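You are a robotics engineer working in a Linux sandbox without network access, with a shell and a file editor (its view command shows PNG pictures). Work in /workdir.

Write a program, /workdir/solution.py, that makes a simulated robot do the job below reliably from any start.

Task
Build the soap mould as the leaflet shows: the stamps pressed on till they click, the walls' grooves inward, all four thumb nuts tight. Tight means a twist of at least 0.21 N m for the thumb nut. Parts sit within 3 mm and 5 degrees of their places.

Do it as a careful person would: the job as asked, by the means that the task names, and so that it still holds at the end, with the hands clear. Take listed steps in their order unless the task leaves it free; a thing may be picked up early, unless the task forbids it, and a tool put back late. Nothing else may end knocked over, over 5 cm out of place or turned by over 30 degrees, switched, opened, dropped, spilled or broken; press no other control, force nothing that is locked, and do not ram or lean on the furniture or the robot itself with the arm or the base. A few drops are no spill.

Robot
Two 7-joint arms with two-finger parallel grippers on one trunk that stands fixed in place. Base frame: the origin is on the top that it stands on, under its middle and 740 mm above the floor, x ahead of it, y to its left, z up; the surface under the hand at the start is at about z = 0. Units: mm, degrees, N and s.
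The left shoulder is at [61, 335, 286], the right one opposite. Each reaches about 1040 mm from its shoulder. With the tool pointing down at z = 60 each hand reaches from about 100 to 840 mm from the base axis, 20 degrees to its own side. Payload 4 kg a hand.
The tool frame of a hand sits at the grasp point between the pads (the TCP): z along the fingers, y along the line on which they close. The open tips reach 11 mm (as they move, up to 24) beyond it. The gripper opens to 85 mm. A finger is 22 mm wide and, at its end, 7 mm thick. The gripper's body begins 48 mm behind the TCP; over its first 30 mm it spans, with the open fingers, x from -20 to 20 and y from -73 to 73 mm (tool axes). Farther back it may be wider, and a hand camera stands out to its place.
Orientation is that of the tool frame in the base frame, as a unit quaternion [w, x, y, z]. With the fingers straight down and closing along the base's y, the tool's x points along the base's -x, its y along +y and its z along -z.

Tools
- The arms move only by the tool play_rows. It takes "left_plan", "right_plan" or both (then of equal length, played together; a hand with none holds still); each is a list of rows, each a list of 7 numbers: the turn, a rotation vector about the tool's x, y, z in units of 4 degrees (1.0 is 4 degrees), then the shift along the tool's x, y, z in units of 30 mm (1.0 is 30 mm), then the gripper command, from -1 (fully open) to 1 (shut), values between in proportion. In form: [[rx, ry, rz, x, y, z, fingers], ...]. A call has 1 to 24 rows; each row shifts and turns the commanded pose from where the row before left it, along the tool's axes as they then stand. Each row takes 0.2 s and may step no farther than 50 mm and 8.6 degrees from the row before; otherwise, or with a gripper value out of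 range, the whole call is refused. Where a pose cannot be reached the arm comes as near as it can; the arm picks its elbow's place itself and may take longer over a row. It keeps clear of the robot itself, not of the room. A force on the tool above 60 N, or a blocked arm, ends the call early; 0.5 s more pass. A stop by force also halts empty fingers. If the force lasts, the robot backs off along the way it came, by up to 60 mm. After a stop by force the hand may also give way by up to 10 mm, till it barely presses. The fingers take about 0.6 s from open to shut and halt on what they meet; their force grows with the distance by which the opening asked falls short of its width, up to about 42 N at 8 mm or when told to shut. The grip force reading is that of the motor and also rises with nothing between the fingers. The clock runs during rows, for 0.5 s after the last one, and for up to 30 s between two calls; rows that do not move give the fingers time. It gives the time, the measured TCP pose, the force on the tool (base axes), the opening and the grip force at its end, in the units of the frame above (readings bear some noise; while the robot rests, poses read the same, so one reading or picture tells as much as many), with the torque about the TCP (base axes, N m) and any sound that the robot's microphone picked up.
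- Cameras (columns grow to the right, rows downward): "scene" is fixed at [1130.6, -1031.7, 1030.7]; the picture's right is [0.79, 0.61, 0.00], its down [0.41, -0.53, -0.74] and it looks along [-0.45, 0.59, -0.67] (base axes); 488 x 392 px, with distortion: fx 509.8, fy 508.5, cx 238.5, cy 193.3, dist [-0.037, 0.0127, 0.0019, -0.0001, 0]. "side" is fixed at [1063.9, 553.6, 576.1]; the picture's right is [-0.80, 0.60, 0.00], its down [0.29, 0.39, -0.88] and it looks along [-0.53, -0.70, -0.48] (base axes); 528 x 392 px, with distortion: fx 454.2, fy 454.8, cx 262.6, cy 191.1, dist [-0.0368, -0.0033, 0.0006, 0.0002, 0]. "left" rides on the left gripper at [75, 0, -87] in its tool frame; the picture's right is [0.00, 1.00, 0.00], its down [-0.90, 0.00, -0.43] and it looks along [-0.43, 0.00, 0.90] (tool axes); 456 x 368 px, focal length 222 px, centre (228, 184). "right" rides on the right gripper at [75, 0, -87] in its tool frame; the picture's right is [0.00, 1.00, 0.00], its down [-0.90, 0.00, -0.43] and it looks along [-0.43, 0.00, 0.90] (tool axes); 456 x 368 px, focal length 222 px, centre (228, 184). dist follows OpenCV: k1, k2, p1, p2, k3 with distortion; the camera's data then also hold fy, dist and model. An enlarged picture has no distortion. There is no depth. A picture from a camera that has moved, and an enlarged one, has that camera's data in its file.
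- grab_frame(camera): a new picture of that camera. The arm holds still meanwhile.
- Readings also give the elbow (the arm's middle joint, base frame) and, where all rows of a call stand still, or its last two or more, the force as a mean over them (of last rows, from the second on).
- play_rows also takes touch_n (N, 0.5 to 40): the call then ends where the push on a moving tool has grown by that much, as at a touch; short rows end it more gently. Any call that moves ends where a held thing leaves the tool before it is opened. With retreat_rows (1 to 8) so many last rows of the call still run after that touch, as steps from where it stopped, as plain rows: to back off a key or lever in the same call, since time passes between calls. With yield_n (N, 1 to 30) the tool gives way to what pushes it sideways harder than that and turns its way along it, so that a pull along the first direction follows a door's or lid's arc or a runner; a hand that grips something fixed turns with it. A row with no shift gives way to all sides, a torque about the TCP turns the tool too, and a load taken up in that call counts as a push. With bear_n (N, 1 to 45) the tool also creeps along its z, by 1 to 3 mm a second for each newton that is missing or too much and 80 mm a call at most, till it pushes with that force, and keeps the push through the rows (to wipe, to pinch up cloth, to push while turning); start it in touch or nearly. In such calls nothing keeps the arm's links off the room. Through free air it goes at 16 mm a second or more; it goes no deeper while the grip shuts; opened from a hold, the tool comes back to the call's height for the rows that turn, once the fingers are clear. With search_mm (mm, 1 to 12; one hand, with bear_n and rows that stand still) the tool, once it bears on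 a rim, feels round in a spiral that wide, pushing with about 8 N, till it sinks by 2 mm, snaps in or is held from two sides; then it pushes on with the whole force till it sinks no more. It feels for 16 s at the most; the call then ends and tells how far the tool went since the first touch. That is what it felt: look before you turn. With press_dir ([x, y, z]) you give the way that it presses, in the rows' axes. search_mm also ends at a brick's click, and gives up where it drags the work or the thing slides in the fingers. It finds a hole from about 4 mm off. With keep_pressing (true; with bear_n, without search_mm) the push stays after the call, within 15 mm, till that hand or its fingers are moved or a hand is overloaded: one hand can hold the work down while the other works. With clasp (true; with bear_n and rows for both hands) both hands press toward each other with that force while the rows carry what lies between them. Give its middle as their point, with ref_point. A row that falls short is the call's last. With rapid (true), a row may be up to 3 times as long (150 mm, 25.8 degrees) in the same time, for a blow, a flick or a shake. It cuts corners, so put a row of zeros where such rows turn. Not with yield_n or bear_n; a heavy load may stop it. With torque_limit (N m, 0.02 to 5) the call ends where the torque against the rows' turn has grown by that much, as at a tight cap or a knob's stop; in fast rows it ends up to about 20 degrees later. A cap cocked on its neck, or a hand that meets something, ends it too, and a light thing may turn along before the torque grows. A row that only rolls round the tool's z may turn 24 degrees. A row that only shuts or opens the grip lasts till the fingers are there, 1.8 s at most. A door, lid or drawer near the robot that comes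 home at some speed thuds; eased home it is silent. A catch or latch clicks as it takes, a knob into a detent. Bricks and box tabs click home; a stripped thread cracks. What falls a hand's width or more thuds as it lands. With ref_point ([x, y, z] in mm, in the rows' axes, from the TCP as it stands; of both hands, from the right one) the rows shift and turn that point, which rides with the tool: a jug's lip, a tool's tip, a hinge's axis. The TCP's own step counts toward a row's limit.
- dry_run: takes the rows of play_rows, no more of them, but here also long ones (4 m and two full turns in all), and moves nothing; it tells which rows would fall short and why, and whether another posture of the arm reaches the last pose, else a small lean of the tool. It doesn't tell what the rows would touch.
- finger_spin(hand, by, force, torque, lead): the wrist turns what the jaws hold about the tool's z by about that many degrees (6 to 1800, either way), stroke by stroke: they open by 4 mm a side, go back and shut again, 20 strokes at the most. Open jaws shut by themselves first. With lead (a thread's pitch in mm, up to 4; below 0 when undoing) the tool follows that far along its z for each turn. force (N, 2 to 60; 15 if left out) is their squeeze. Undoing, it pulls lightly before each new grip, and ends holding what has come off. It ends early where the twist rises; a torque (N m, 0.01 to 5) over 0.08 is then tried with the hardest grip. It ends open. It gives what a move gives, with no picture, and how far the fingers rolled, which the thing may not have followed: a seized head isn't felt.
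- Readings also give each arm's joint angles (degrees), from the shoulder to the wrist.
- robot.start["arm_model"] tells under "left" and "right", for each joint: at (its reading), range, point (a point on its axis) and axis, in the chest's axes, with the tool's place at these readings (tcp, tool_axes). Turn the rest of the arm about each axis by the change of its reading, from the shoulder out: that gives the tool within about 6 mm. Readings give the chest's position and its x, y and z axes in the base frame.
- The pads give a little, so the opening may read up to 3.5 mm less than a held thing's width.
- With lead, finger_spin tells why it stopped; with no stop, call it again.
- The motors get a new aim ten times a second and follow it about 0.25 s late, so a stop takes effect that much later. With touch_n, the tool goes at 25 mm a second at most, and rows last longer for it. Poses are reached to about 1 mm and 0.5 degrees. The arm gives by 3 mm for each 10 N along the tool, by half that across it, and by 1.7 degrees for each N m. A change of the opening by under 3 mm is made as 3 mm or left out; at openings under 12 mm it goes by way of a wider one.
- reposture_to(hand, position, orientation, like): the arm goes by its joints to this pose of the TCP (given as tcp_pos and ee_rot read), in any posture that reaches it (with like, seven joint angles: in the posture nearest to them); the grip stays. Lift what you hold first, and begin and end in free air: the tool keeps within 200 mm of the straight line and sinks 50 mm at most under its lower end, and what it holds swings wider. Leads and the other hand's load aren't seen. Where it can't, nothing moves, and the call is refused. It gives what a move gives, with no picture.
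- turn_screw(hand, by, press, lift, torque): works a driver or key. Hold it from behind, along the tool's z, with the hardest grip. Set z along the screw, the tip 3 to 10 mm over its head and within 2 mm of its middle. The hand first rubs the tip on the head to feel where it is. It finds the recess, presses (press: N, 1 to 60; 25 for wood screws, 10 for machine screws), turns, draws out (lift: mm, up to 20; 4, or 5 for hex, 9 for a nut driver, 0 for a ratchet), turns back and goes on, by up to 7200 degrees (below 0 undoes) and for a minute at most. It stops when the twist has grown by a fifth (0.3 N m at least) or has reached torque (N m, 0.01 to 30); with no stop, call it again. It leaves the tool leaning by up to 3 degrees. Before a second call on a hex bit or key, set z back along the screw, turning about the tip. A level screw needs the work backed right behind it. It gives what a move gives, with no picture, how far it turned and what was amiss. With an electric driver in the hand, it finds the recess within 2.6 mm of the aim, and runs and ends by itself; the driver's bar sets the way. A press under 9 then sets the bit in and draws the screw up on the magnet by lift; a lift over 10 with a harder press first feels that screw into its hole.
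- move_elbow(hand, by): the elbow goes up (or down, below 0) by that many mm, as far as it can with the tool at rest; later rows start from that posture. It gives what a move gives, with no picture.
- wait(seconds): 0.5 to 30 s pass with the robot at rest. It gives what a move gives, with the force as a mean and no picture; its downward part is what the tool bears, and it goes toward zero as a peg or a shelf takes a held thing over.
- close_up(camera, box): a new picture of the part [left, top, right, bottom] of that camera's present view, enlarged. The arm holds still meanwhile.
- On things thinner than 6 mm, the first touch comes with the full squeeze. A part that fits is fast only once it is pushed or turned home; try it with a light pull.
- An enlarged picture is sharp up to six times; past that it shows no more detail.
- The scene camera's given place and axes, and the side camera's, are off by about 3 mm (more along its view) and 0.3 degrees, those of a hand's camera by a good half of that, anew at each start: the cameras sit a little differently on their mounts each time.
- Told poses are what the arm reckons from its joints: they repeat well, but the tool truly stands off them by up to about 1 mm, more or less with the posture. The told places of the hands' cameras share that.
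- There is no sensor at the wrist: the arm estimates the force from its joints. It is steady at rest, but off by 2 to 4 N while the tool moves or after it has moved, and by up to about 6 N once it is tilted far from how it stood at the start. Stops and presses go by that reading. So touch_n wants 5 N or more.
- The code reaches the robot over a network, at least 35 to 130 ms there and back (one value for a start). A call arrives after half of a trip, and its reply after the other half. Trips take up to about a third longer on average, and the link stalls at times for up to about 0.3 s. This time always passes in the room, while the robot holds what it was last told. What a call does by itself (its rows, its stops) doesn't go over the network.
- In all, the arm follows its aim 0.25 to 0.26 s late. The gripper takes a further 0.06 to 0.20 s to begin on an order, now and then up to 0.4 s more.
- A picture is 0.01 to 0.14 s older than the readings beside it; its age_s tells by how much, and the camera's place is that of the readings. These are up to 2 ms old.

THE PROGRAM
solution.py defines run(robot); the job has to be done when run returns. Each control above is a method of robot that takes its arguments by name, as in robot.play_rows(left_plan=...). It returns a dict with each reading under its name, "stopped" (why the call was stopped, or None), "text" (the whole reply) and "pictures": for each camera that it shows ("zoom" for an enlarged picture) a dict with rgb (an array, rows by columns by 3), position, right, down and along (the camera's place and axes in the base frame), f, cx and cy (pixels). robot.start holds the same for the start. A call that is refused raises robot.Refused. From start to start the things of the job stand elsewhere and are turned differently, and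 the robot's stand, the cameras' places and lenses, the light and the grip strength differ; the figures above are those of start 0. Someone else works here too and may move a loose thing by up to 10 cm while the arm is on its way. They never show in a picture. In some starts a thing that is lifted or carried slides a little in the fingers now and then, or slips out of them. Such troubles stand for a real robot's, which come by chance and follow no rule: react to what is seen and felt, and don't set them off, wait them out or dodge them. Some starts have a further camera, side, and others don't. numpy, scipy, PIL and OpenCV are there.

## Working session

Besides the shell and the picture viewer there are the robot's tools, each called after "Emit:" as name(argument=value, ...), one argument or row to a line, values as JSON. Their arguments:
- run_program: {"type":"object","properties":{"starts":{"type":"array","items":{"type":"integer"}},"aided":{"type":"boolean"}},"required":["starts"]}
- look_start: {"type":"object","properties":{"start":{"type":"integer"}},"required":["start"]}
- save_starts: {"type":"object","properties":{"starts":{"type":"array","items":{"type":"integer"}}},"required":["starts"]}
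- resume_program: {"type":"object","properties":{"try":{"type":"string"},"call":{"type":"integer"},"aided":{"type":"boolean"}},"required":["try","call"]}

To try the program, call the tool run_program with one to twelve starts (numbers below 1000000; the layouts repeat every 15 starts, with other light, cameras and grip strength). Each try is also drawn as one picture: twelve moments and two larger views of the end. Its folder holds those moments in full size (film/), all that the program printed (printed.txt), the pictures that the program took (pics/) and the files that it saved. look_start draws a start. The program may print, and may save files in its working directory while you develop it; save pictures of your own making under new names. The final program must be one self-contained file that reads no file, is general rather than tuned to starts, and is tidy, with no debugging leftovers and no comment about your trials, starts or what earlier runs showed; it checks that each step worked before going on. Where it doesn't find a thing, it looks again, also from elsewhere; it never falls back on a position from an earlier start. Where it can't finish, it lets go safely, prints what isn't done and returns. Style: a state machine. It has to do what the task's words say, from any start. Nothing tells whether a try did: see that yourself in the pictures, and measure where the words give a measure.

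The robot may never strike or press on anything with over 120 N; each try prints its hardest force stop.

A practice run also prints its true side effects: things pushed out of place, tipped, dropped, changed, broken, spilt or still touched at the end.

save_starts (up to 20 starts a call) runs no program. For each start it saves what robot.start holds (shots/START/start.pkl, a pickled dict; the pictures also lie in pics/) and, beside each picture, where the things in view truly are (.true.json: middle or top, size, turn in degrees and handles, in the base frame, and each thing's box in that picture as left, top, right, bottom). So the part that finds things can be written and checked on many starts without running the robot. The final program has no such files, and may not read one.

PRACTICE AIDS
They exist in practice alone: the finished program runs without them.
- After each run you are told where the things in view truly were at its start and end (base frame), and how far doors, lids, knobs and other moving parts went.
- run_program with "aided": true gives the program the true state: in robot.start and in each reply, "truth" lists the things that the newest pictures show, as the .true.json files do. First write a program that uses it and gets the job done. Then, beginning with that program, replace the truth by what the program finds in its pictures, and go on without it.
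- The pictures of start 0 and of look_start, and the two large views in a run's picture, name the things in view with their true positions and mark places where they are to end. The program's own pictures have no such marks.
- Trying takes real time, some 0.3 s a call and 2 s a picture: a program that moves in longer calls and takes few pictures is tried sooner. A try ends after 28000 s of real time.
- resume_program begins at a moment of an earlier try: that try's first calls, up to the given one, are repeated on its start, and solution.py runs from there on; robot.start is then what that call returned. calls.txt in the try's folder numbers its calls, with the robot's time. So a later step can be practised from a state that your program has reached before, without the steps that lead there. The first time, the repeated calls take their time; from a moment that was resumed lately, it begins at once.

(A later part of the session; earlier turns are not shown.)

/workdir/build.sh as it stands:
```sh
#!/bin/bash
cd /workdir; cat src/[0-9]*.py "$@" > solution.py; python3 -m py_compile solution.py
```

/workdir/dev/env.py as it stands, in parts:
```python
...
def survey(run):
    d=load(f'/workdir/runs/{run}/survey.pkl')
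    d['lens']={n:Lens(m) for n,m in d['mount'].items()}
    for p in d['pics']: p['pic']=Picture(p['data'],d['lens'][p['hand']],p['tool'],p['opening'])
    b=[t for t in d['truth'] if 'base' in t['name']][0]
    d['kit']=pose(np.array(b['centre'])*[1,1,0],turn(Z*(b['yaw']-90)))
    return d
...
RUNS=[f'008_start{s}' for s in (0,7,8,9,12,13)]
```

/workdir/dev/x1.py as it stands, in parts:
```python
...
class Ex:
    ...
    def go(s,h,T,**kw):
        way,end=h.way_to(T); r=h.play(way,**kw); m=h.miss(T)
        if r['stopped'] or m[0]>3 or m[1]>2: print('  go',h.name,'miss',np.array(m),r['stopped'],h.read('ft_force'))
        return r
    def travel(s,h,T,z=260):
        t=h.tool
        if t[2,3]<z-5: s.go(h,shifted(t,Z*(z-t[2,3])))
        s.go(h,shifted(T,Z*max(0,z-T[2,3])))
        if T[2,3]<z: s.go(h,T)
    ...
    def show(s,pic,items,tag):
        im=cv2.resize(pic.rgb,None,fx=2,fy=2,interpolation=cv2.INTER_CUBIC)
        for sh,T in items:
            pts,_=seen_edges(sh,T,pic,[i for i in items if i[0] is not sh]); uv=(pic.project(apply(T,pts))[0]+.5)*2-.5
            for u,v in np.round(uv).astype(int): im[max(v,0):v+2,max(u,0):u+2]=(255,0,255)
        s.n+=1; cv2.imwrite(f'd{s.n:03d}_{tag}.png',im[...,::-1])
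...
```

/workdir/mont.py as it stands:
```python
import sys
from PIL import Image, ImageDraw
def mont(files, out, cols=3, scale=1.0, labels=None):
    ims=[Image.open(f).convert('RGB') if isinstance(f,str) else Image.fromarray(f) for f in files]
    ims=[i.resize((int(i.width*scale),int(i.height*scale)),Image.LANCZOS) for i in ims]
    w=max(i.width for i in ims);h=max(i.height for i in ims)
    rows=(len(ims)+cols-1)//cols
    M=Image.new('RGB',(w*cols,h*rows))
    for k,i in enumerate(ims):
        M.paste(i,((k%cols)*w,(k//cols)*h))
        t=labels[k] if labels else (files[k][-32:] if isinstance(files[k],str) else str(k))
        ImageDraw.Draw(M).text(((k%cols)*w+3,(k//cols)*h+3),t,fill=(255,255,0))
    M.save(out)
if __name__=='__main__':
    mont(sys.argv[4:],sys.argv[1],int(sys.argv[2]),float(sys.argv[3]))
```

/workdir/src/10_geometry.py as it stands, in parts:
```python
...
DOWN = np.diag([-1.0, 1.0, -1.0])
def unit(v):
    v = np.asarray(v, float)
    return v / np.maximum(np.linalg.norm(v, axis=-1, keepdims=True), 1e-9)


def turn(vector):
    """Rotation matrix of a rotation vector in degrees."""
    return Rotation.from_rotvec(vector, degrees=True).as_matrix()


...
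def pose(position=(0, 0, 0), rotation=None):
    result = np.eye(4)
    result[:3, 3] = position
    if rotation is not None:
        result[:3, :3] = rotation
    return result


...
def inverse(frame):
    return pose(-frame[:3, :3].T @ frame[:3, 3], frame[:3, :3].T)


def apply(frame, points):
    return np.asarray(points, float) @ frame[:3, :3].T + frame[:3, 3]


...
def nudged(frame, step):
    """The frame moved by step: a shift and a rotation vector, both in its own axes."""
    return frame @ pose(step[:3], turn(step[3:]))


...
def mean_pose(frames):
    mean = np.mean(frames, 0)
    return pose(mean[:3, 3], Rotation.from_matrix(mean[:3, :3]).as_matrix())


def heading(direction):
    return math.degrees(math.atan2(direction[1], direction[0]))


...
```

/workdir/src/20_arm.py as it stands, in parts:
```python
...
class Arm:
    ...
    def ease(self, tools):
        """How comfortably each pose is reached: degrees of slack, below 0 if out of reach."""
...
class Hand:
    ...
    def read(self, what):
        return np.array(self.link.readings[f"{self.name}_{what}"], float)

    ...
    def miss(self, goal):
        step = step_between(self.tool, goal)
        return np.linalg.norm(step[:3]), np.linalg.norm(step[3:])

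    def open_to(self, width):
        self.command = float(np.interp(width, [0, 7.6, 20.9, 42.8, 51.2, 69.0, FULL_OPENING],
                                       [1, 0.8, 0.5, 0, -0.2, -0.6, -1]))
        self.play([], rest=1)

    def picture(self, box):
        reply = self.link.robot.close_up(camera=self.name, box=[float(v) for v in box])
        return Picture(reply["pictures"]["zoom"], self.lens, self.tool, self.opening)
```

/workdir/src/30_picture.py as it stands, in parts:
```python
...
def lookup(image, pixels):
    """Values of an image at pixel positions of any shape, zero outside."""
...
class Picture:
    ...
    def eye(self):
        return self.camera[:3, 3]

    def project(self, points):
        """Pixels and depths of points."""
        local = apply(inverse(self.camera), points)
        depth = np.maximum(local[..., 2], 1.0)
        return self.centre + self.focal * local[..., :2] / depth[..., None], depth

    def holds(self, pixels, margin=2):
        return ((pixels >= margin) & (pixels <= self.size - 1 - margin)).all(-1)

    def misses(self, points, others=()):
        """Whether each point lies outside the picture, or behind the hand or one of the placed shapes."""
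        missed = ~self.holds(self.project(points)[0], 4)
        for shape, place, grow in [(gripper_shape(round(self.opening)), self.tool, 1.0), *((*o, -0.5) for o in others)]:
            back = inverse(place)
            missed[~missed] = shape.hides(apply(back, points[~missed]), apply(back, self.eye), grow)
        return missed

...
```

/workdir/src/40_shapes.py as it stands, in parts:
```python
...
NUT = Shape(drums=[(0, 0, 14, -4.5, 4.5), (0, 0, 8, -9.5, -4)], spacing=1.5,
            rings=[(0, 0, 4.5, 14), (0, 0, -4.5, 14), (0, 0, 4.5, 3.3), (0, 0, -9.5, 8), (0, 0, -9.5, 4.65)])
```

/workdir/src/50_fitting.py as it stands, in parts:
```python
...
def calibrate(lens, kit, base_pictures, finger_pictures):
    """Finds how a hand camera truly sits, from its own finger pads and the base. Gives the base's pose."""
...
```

```bash
cd /workdir && tail -n +2 runs/015_start14/printed.txt | cut -c1-420 | head -50
```

```text
nut look [0.83] [ 0.52 -2.11  0.37  0.05  0.02  0.  ]
  settle 1 [ 0.4   0.14  0.22  0.11 -0.12  0.24]
  grip 28.0 48.0 [0.5 1.5 0. ]
rod [ 0.54  1.11 -0.   -0.    0.    0.  ]
  inhand [ 0.49 -0.06 -0.33  0.09  0.42 -0.  ] (np.float64(0.87912974426736), 82) 28.0
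  settle 0 [ 0.29 -0.06 -0.07  0.11 -0.12 -0.22]
   hover [ 89.26 108.1  118.44] [ -0.47  -0.03 179.78] [ 1.8  0.7 -1. ] [-0.1   0.27  0.09] 0 {}
  go left miss [4.03 0.49] stopped in row 1 (left hand): the force on the tool changed by as much as was asked; the commanded pose now lies on the row's line, as far along as the tool got [1.6 1.5 1.4]
   touch [ 88.96 108.06 104.53] [   0.47    0.04 -179.54] [1.6 1.5 1.4] [-0.14  0.13  0.12] True {}
   spin [ 88.86 108.61 104.23] [   0.84   -0.12 -179.88] [-0.8  1.5  1.2] [-0.32 -0.21  0.12]  {}
['fingers rolled: 180.0', 'strokes: 2'] 581.7 41.6 133.8
     nut at [ 88.82 108.   103.74] 0.9182857822219118
   spin [ 89.54 107.68 104.13] [   1.23   -0.63 -179.3 ] [ 0.5  0.5 -1.1] [-0.14  0.07  0.06]  {}
['fingers rolled: 180.0', 'strokes: 2'] 600.0 41.6 129.6
     nut at [ 88.77 108.03 103.08] 0.9034822993649843
   spin [ 88.51 107.89 103.43] [   1.22   -0.46 -179.65] [1.6 1.2 2. ] [-0.21  0.14  0.14]  {}
['fingers rolled: 180.0', 'strokes: 2'] 618.3 41.6 128.1
     nut at [ 88.58 108.14 102.92] 0.9133538391195922
   spin [ 88.35 107.84 103.13] [   0.87   -0.65 -179.3 ] [ 0.8  1.4 -0.5] [-0.27  0.11  0.13]  {}
['fingers rolled: 180.0', 'strokes: 2'] 636.6 41.6 127.5
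     nut at [ 88.54 107.85 102.23] 0.8936119960233869
   spin [ 87.77 107.9  102.43] [   0.51   -0.5  -179.31] [ 1.6  0.6 -0.5] [-0.13  0.15  0.15]  {}
['fingers rolled: 180.0', 'strokes: 2'] 655.1 41.6 127.4
     nut at [ 88.35 108.02 102.06] 0.923829940165685
   spin [ 88.55 107.9  101.73] [   0.83    0.06 -179.42] [1.4 0.3 0.5] [-0.06  0.18  0.04]  {}
['fingers rolled: 180.0', 'strokes: 2'] 673.4 41.6 127.1
     nut at [ 88.63 107.87 101.56] 0.9094462676712946
   spin [ 88.59 107.88 101.24] [   0.45    0.4  -179.42] [ 1.2  1.3 -0.9] [-0.29  0.06  0.09]  {}
['fingers rolled: 180.0', 'strokes: 2'] 691.7 41.6 127.1
     nut at [ 88.47 107.83 101.14] 0.8947463059065301
   spin [ 88.5  107.77 100.84] [   0.45    0.4  -179.65] [ 2.5  2.2 -1.1] [-0.36  0.28  0.2 ]  {}
['fingers rolled: 180.0', 'strokes: 2'] 710.0 41.6 127.1
     nut at [ 88.59 108.15 100.45] 0.910422081509223
   spin [ 88.71 107.69  99.94] [   0.45    0.4  -179.65] [0.  1.1 0.2] [-0.28 -0.06  0.04]  {}
['fingers rolled: 180.0', 'strokes: 2'] 728.3 41.6 127.1
     nut at [ 88.49 107.89  99.92] 0.8903910771550511
   spin [ 88.65 107.68  99.23] [   0.63    0.41 -179.65] [ 1.4  1.2 -0.2] [-0.22  0.1   0.03]  {}
['fingers rolled: 180.0', 'strokes: 2'] 746.6 41.6 126.9
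     nut at [ 88.43 107.93  99.33] 0.898991150998087
   spin [ 89.27 107.8   98.83] [   0.8     0.6  -179.76] [ 0.5  1.5 -1.9] [-0.24  0.05  0.05]  {}
['fingers rolled: 180.0', 'strokes: 2'] 764.9 41.6 127.0
     nut at [ 88.4  107.95  98.72] 0.9001996462130689
   spin [ 89.47 107.65  98.13] [   1.14    0.8  -179.88] [1.4 2.  0.1] [-0.33  0.13  0.16]  {}
['fingers rolled: 180.0', 'strokes: 2'] 783.2 41.6 126.7
     nut at [ 88.59 107.88  98.26] 0.9159875965658378
   spin [ 89.1  107.49  98.43] [ -0.51   0.1  150.76] [1.4 0.6 0.1] [-0.14  0.18  0.13]  {}
['fingers rolled: 21.0', 'strokes: 2', 'stopped: the twist at the wrist rose to the torque asked for'] 801.3 42.0 152.8
     nut at [ 88.31 107.97  98.33] 0.8562990770885048
nut look [0.89] [0.73 3.91 0.17 0.02 0.02 0.  ]
  settle 4 [ 0.08  0.11 -0.12 -0.12 -0.22 -0.11]
```

```bash
cd /workdir && ls runs/015_start14 runs/015_start14/film; python3 mont.py v/a.png 3 0.55 runs/015_start14/d01[6-9]*.png runs/015_start14/d020*.png runs/015_start14/film/*end*.png
```

```text
runs/015_start14:
calls.txt
d001_nut_look.png
d002_rod.png
d003_nut_hand.png
d004_spun.png
d005_spun.png
d006_spun.png
d007_spun.png
d008_spun.png
d009_spun.png
d010_spun.png
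d011_spun.png
d012_spun.png
d013_spun.png
d014_spun.png
d015_spun.png
d016_spun.png
d017_nut_look.png
d018_rod.png
d019_nut_hand.png
d020_spun.png
d021_spun.png
film
film.png
pics
printed.txt
solution.py

runs/015_start14/film:
00_542s.png
01_582s.png
02_618s.png
03_618s.png
04_655s.png
05_692s.png
06_728s.png
07_783s.png
08_825s.png
09_825s.png
10_910s.png
11_936s.pngTraceback (most recent call last):
  File "/workdir/mont.py", line 15, in <module>
    mont(sys.argv[4:],sys.argv[1],int(sys.argv[2]),float(sys.argv[3]))
    ~~~~^^^^^^^^^^^^^^^^^^^^^^^^^^^^^^^^^^^^^^^^^^^^^^^^^^^^^^^^^^^^^^
  File "/workdir/mont.py", line 4, in mont
    ims=[Image.open(f).convert('RGB') if isinstance(f,str) else Image.fromarray(f) for f in files]
         ~~~~~~~~~~^^^
    fp = builtins.open(filename, "rb")
FileNotFoundError: [Errno 2] No such file or directory: 'runs/015_start14/film/*end*.png'
```

View /workdir/runs/015_start14/film.png

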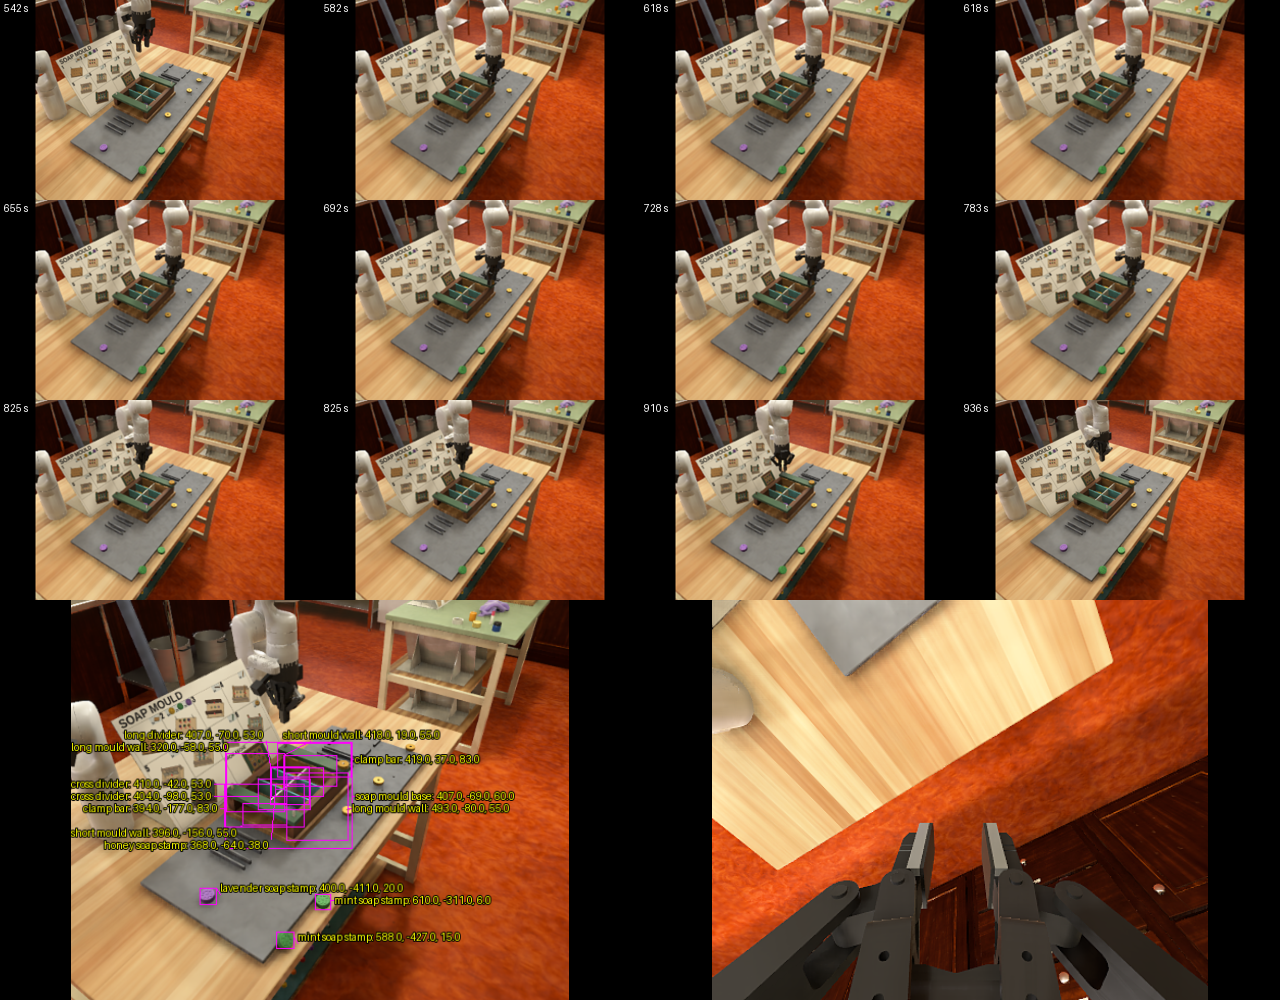

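```bash
cd /workdir
cat > dev/x4.py <<'E'
def run(robot):
    s=Ex(robot); L,R=s.L,s.R
    def fr(d,c): d=unit(d); c=unit(c); return np.array([np.cross(c,d),c,d]).T
    def g(d,c,at,back): return pose(np.array(at)-unit(d)*back,fr(d,c))
    cases={'slab90':(g([0,1,0],[0,0,1],[55,0,0],23-6),g([0,0,-1],[0,1,0],[0,0,0],23),45,21),
           'slab180':(g([0,0,1],[0,1,0],[40,0,0],23),g([0,0,-1],[0,1,0],[0,0,0],23),21,21),
           'round90':(g([0,1,0],[1,0,0],[0,0,0],16),g([0,0,-1],[0,1,0],[0,0,0],19),30,30),
           'round180':(g([0,0,1],[1,0,0],[0,0,0],19),g([0,0,-1],[0,1,0],[0,0,0],19),30,30)}
    rots=Rotation.random(3000,random_state=1).as_matrix()
    s.travel(L,pose([450,250,380],DOWN),380); s.travel(R,pose([450,-250,380],DOWN),380)
    for name,(a,b,wa,wb) in cases.items():
        best=None
        for at in([450,0,280],[550,0,280],[620,0,280],[550,0,360]):
            P=np.tile(np.eye(4),(len(rots),1,1)); P[:,:3,:3]=rots; P[:,:3,3]=at
            A,B=P@a,P@b
            sc=np.minimum(np.minimum(R.arm.ease(A),L.arm.ease(B)),25)-40*np.maximum(A[:,2,2],B[:,2,2])+20*(A[:,1,2]-B[:,1,2])
            k=sc.argmax()
            if best is None or sc[k]>best[0]: best=(sc[k],A[k],B[k],at)
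        _,A,B,at=best; print(name,best[0],at,A[:3,2],B[:3,2],R.arm.ease(A),L.arm.ease(B))
        R.open_to(wa); L.open_to(wb+14)
        s.go(R,nudged(A,[0,0,-80,0,0,0])); s.go(L,nudged(B,[0,0,-100,0,0,0])); s.go(R,A); print('  ',R.miss(A),R.read('joint angles'))
        s.show(L.picture([0,0,456,368]),[],name)
        r=s.go(L,B,touch_n=8); print('  ',L.miss(B),L.read('joint angles'),[l for l in r['text'].split('\n') if not l.startswith(('left_','right_','chest','time_s'))])
        s.show(L.picture([0,0,456,368]),[],name)
        s.go(L,nudged(B,[0,0,-100,0,0,0])); s.go(R,nudged(A,[0,0,-80,0,0,0]))
        s.go(L,pose([450,250,380],DOWN)); s.go(R,pose([450,-250,380],DOWN))
E
./build.sh dev/x1.py dev/x4.py
```

```text
(no output)
```

Emit:
run_program(
  starts=[14],
)

```text
start 14: the program ran to its end; ended at 162 s after 64 calls; force stops 0; side effects: none; picture: runs/016_start14/film.png
truly, at the start (base frame, mm): soap mould base middle [407.0, -69.0, 60.0], turned 83.0 degrees; long mould wall middle [360.0, -453.0, 37.0], turned 176.0 degrees; short mould wall middle [380.0, -299.0, 37.0], turned 173.0 degrees; long mould wall middle [387.0, -364.0, 37.0], turned 173.0 degrees; short mould wall middle [387.0, -244.0, 37.0], turned 173.0 degrees; long divider middle [431.0, 99.0, 35.0], turned 173.0 degrees; cross divider middle [436.0, 139.0, 35.0], turned 173.0 degrees; clamp bar middle [447.0, 228.0, 30.0], turned 173.0 degrees; cross divider middle [441.0, 179.0, 35.0], turned 173.0 degrees; clamp bar middle [455.0, 292.0, 30.0], turned 173.0 degrees; lavender soap stamp middle [400.0, -411.0, 20.0], turned -4.0 degrees; mint soap stamp middle [611.0, -309.0, 6.0], turned -124.0 degrees; honey soap stamp middle [611.0, -179.0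, 20.0], turned 51.0 degrees; honey soap stamp middle [605.0, -60.0, 20.0], turned 34.0 degrees; mint soap stamp middle [587.0, -428.0, 15.0], turned -164.0 degrees; lavender soap stamp middle [505.0, -307.0, 20.0], turned 55.0 degrees
truly, at the end (base frame, mm): soap mould base middle [407.0, -69.0, 60.0], turned 83.0 degrees; long mould wall middle [360.0, -453.0, 37.0], turned 176.0 degrees; short mould wall middle [380.0, -299.0, 37.0], turned 173.0 degrees; long mould wall middle [387.0, -364.0, 37.0], turned 173.0 degrees; short mould wall middle [387.0, -244.0, 37.0], turned 173.0 degrees; long divider middle [431.0, 99.0, 35.0], turned 173.0 degrees; cross divider middle [436.0, 139.0, 35.0], turned 173.0 degrees; clamp bar middle [447.0, 228.0, 30.0], turned 173.0 degrees; cross divider middle [441.0, 179.0, 35.0], turned 173.0 degrees; clamp bar middle [455.0, 292.0, 30.0], turned 173.0 degrees; lavender soap stamp middle [400.0, -411.0, 20.0], turned -4.0 degrees; mint soap stamp middle [611.0, -309.0, 6.0], turned -124.0 degrees; honey soap stamp middle [611.0, -179.0, 20.0], turned 51.0 degrees; honey soap stamp middle [605.0, -60.0, 20.0], turned 34.0 degrees; mint soap stamp middle [587.0, -428.0, 15.0], turned -164.0 degrees; lavender soap stamp middle [505.0, -307.0, 20.0], turned 55.0 degrees
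slab90 73.1787563829594 [550, 0, 280] [ 0.55  0.58 -0.59] [ 0.14 -0.77 -0.62] 30.76584563984538 22.36506546420282
   (np.float64(0.9465363011759278), np.float64(0.3520946784920318)) [  12.5   17.4   -8.4  109.3  -79.4   19.5 -134.2]
   (np.float64(0.7084458017460638), np.float64(0.32643487198048055)) [  19.3   26.7   14.4   97.6  -68.3   61.2 -118.1] ["left joints allow a turn about the tool's z of: [360.0, -60.0]"]
slab180 63.94192633916619 [550, 0, 280] [-0.22  0.98  0.  ] [ 0.22 -0.98 -0.  ] 35.02225948910136 31.516594541746883
   (np.float64(0.5776312012242597), np.float64(0.4761141883899054)) [  -3.1   55.8   -4.6   90.   -77.5   94.5 -103.5]
   (np.float64(1.0421512959406314), np.float64(0.2462880605364975)) [-10.2  48.2 -15.8 112.1 -98.1  74.3  92. ] ["left joints allow a turn about the tool's z of: [80.0, -260.0]"]
round90 77.24945397399617 [450, 0, 280] [-0.13  0.78 -0.62] [ 0.14 -0.6  -0.79] 40.22760097176618 28.041778741895634
   (np.float64(0.6512622850659979), np.float64(0.6376909256340912)) [-15.3  31.4 -37.5  99.  -42.   55.4 109.9]
   (np.float64(0.5191988486234635), np.float64(0.16441153946799597)) [  0.8  15.1 -25.  106.2 -36.9  41.6 170.3] ["left joints allow a turn about the tool's z of: [100.0, -360.0]"]
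round180 63.94192633916619 [550, 0, 280] [-0.22  0.98  0.  ] [ 0.22 -0.98 -0.  ] 44.55283686421373 31.69902926937037
   (np.float64(0.9948717380148938), np.float64(0.22046662584806154)) [ -8.1  58.7 -16.4  81.1 -72.2  87.9 -22.7]
   (np.float64(0.3496045565801225), np.float64(0.06798826766355215)) [-10.3  48.4 -16.7 111.9 -98.5  73.7  92.1] ["left joints allow a turn about the tool's z of: [80.0, -270.0]"]
```

```bash
cd /workdir
cat >> dev/env.py <<'E'
def calibrated(run):
    d=survey(run); Ks=[]
    for n in('right','left'):
        ps=[p for p in d['pics'] if p['hand']==n]
        Ks.append(calibrate(d['lens'][n],d['kit'],[p['pic'] for p in ps if p['tag']!='finger'],[p['pic'] for p in ps if p['tag']=='finger']))
    d['K']=mean_pose(Ks); d['views']=[p['pic'] for p in d['pics'] if p['tag'] not in('finger','first')]; return d
E
cat > /tmp/a.py <<'E'
exec(open('/workdir/dev/env.py').read())
ims=[]
for r in('008_start9','008_start12'):
    d=calibrated(r)
    for t in d['truth']:
        if 'wall' in t['name']: print(r,t['name'],apply(inverse(d['K']),t['centre']),t['yaw']-heading(d['K'][:3,0]),t['tilt'],t['foot_top_z'])
    ps=[p for p in d['pics'] if p['tag'] in('-20,-320','-20,-480','170,-480','170,-320')]
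    for p in ps: ims.append(p['pic'].rgb)
mont(ims,'v/a.png',4,.9)
E
python3 /tmp/a.py
```

```text
008_start9 long mould wall [  16.88 -358.15   36.51] -180.4775230444189 0 [14.0, 59.0]
008_start9 short mould wall [   2.65 -232.48   36.5 ] -180.4775230444189 0 [14.0, 59.0]
008_start9 long mould wall [ -55.68 -300.05   36.51] -9.477523044418874 0 [14.0, 59.0]
008_start9 short mould wall [ 105.8  -423.51    5.51] -180.4775230444189 90 [0.0, 12.0]
008_start12 long mould wall [  18.37 -357.55   36.86] 180.5221942327813 0 [14.0, 59.0]
008_start12 short mould wall [ 230.37 -203.86   22.89] -85.47780576721871 0 [0.0, 45.0]
008_start12 long mould wall [   8.1  -309.81   36.86] -0.47780576721870505 0 [14.0, 59.0]
008_start12 short mould wall [   2.54 -175.91   36.87] 180.5221942327813 0 [14.0, 59.0]
```

View /workdir/v/a.png

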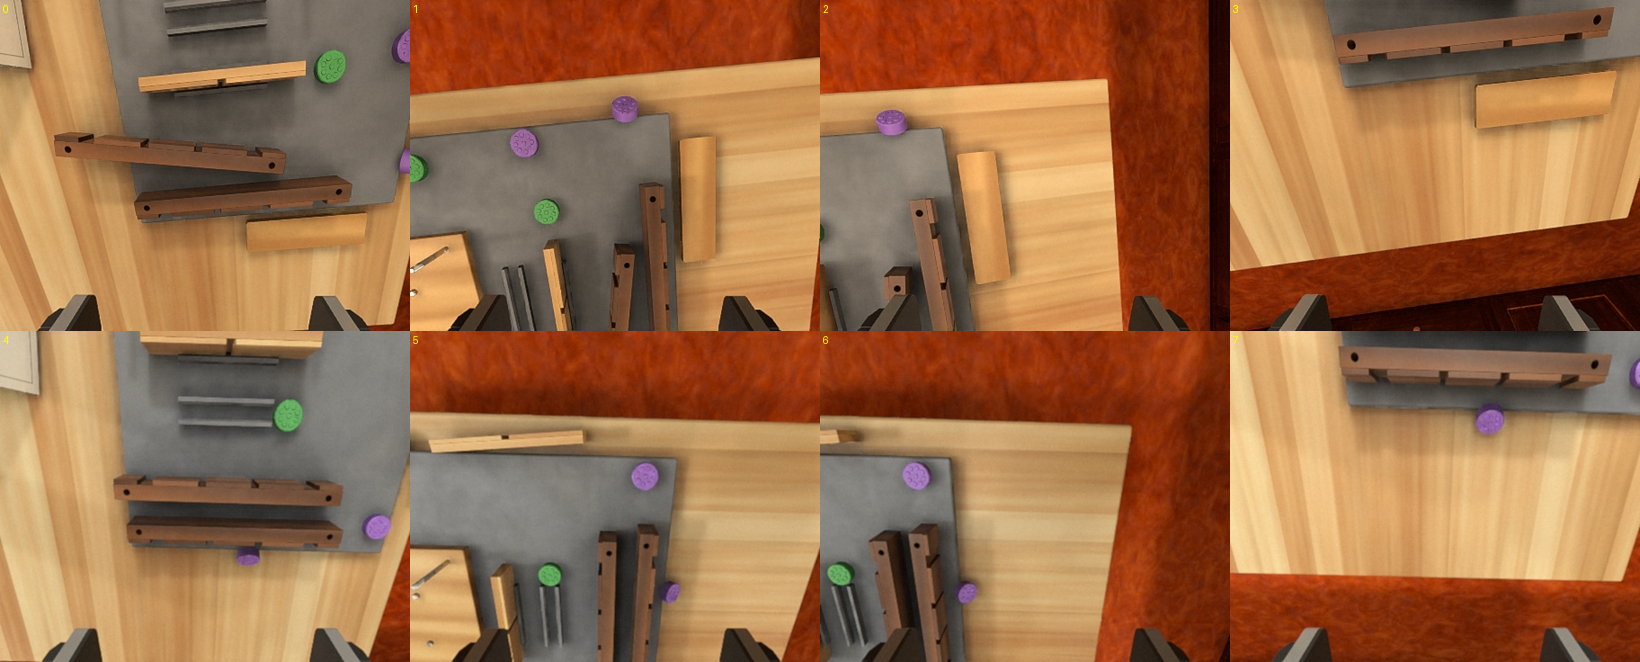

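```bash
cd /workdir && cat > /tmp/a.py <<'E'
exec(open('/workdir/dev/env.py').read())
from collections import defaultdict
S=defaultdict(list)
NUTS={}
for r in RUNS:
    d=calibrated(r); K=d['K']
    g=np.stack(np.meshgrid(np.arange(-105,210,6.),np.arange(-385,385,6.),[14.]),-1).reshape(-1,3)
    for pic in d['views']:
        px=pic.project(apply(K,g))[0]; k=pic.holds(px); c=lookup(pic.rgb,px[k]).astype(float)+4
        l=np.log(c); ch=np.c_[l[:,0]-l[:,1],l[:,1]-l[:,2]]; grey=np.linalg.norm(ch,axis=1)<.2
        if grey.sum()<100: continue
        ref=np.median(l[grey],0); S['matraw'].append([ref[0]-ref[1],ref[1]-ref[2],ref.mean()])
        def add(name,P):
            P=P[~pic.misses(P)]
            if len(P):
                l=np.log(lookup(pic.rgb,pic.project(P)[0]).astype(float)+4)-ref; S[name]+=list(np.c_[l[:,0]-l[:,1],l[:,1]-l[:,2],l.mean(1)])
        add('mat',apply(K,g[k][grey][::20]))
        add('table',apply(K,np.array([[x,y,0] for x in range(-100,200,20) for y in(-500,-520,450,480)])))
        for t in d['truth']:
            if t['tilt'] not in(0,180): continue
            T=pose(t['centre'],turn(Z*t['yaw'])); h=np.array(t['size'])/2
            if 'base' in t['name']: add('base',apply(K,np.array([[x,y,32] for x in(-70,0,70) for y in(-80,-28,28,80)]))); continue
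            add(t['name'],apply(T,np.array([[u*h[0],0,h[2]] for u in(-.6,-.45,-.15,.15,.45,.6)])))
            if h[2]>15:
                s=np.sign(apply(inverse(T),pic.eye)[1])
                if 60<abs(apply(inverse(T),pic.eye)[1])<150: add(t['name']+' side',apply(T,np.array([[u*h[0],s*h[1],12] for u in(-.6,-.45,-.15,.15,.45,.6)])))
for k,v in sorted(S.items()):
    v=np.array(v); print(f'{k:24s}{len(v):5d}',*[np.percentile(v[:,i],[5,50,95]) for i in range(3)])
E
python3 /tmp/a.py
```

```text
base                      406 [0.2  0.25 0.28] [0.34 0.42 0.47] [0.09 0.24 0.45]
clamp bar                 289 [-0.25 -0.19 -0.1 ] [0.15 0.23 0.29] [-0.4  -0.11  0.1 ]
cross divider             370 [-0.49 -0.43 -0.28] [-0.03 -0.    0.02] [0.07 0.35 0.55]
cross divider side        138 [-0.61 -0.53 -0.41] [-0.01  0.02  0.07] [-0.83 -0.62 -0.2 ]
honey soap stamp          258 [0.05 0.2  0.27] [0.73 1.1  1.78] [-0.43  0.19  0.4 ]
lavender soap stamp       178 [0.27 0.33 0.38] [-0.58 -0.53 -0.45] [0.07 0.23 0.35]
long divider              161 [-0.08 -0.01  0.04] [-0.06  0.01  0.06] [0.52 0.68 0.94]
long divider side          26 [0.05 0.08 0.15] [0.13 0.16 0.23] [-0.08  0.11  0.36]
long mould wall           214 [0.27 0.34 0.39] [0.19 0.28 0.37] [-0.45 -0.25  0.11]
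long mould wall side       52 [0.29 0.36 0.42] [0.23 0.33 0.41] [-1.01 -0.71 -0.49]
mat                      6198 [-0.03 -0.    0.03] [-0.03 -0.    0.03] [-0.64  0.    0.2 ]
matraw                     84 [-0.01  0.03  0.13] [0.02 0.09 0.12] [4.5  4.76 4.95]
mint soap stamp           339 [-0.66 -0.58 -0.47] [0.44 0.55 0.66] [-0.24 -0.04  0.15]
short mould wall          343 [0.19 0.25 0.3 ] [0.34 0.43 0.52] [0.07 0.29 0.5 ]
short mould wall side     162 [0.26 0.32 0.39] [0.36 0.46 0.56] [-0.65 -0.29 -0.  ]
table                    1185 [0.1  0.2  0.29] [0.23 0.34 0.42] [0.03 0.34 0.63]
```

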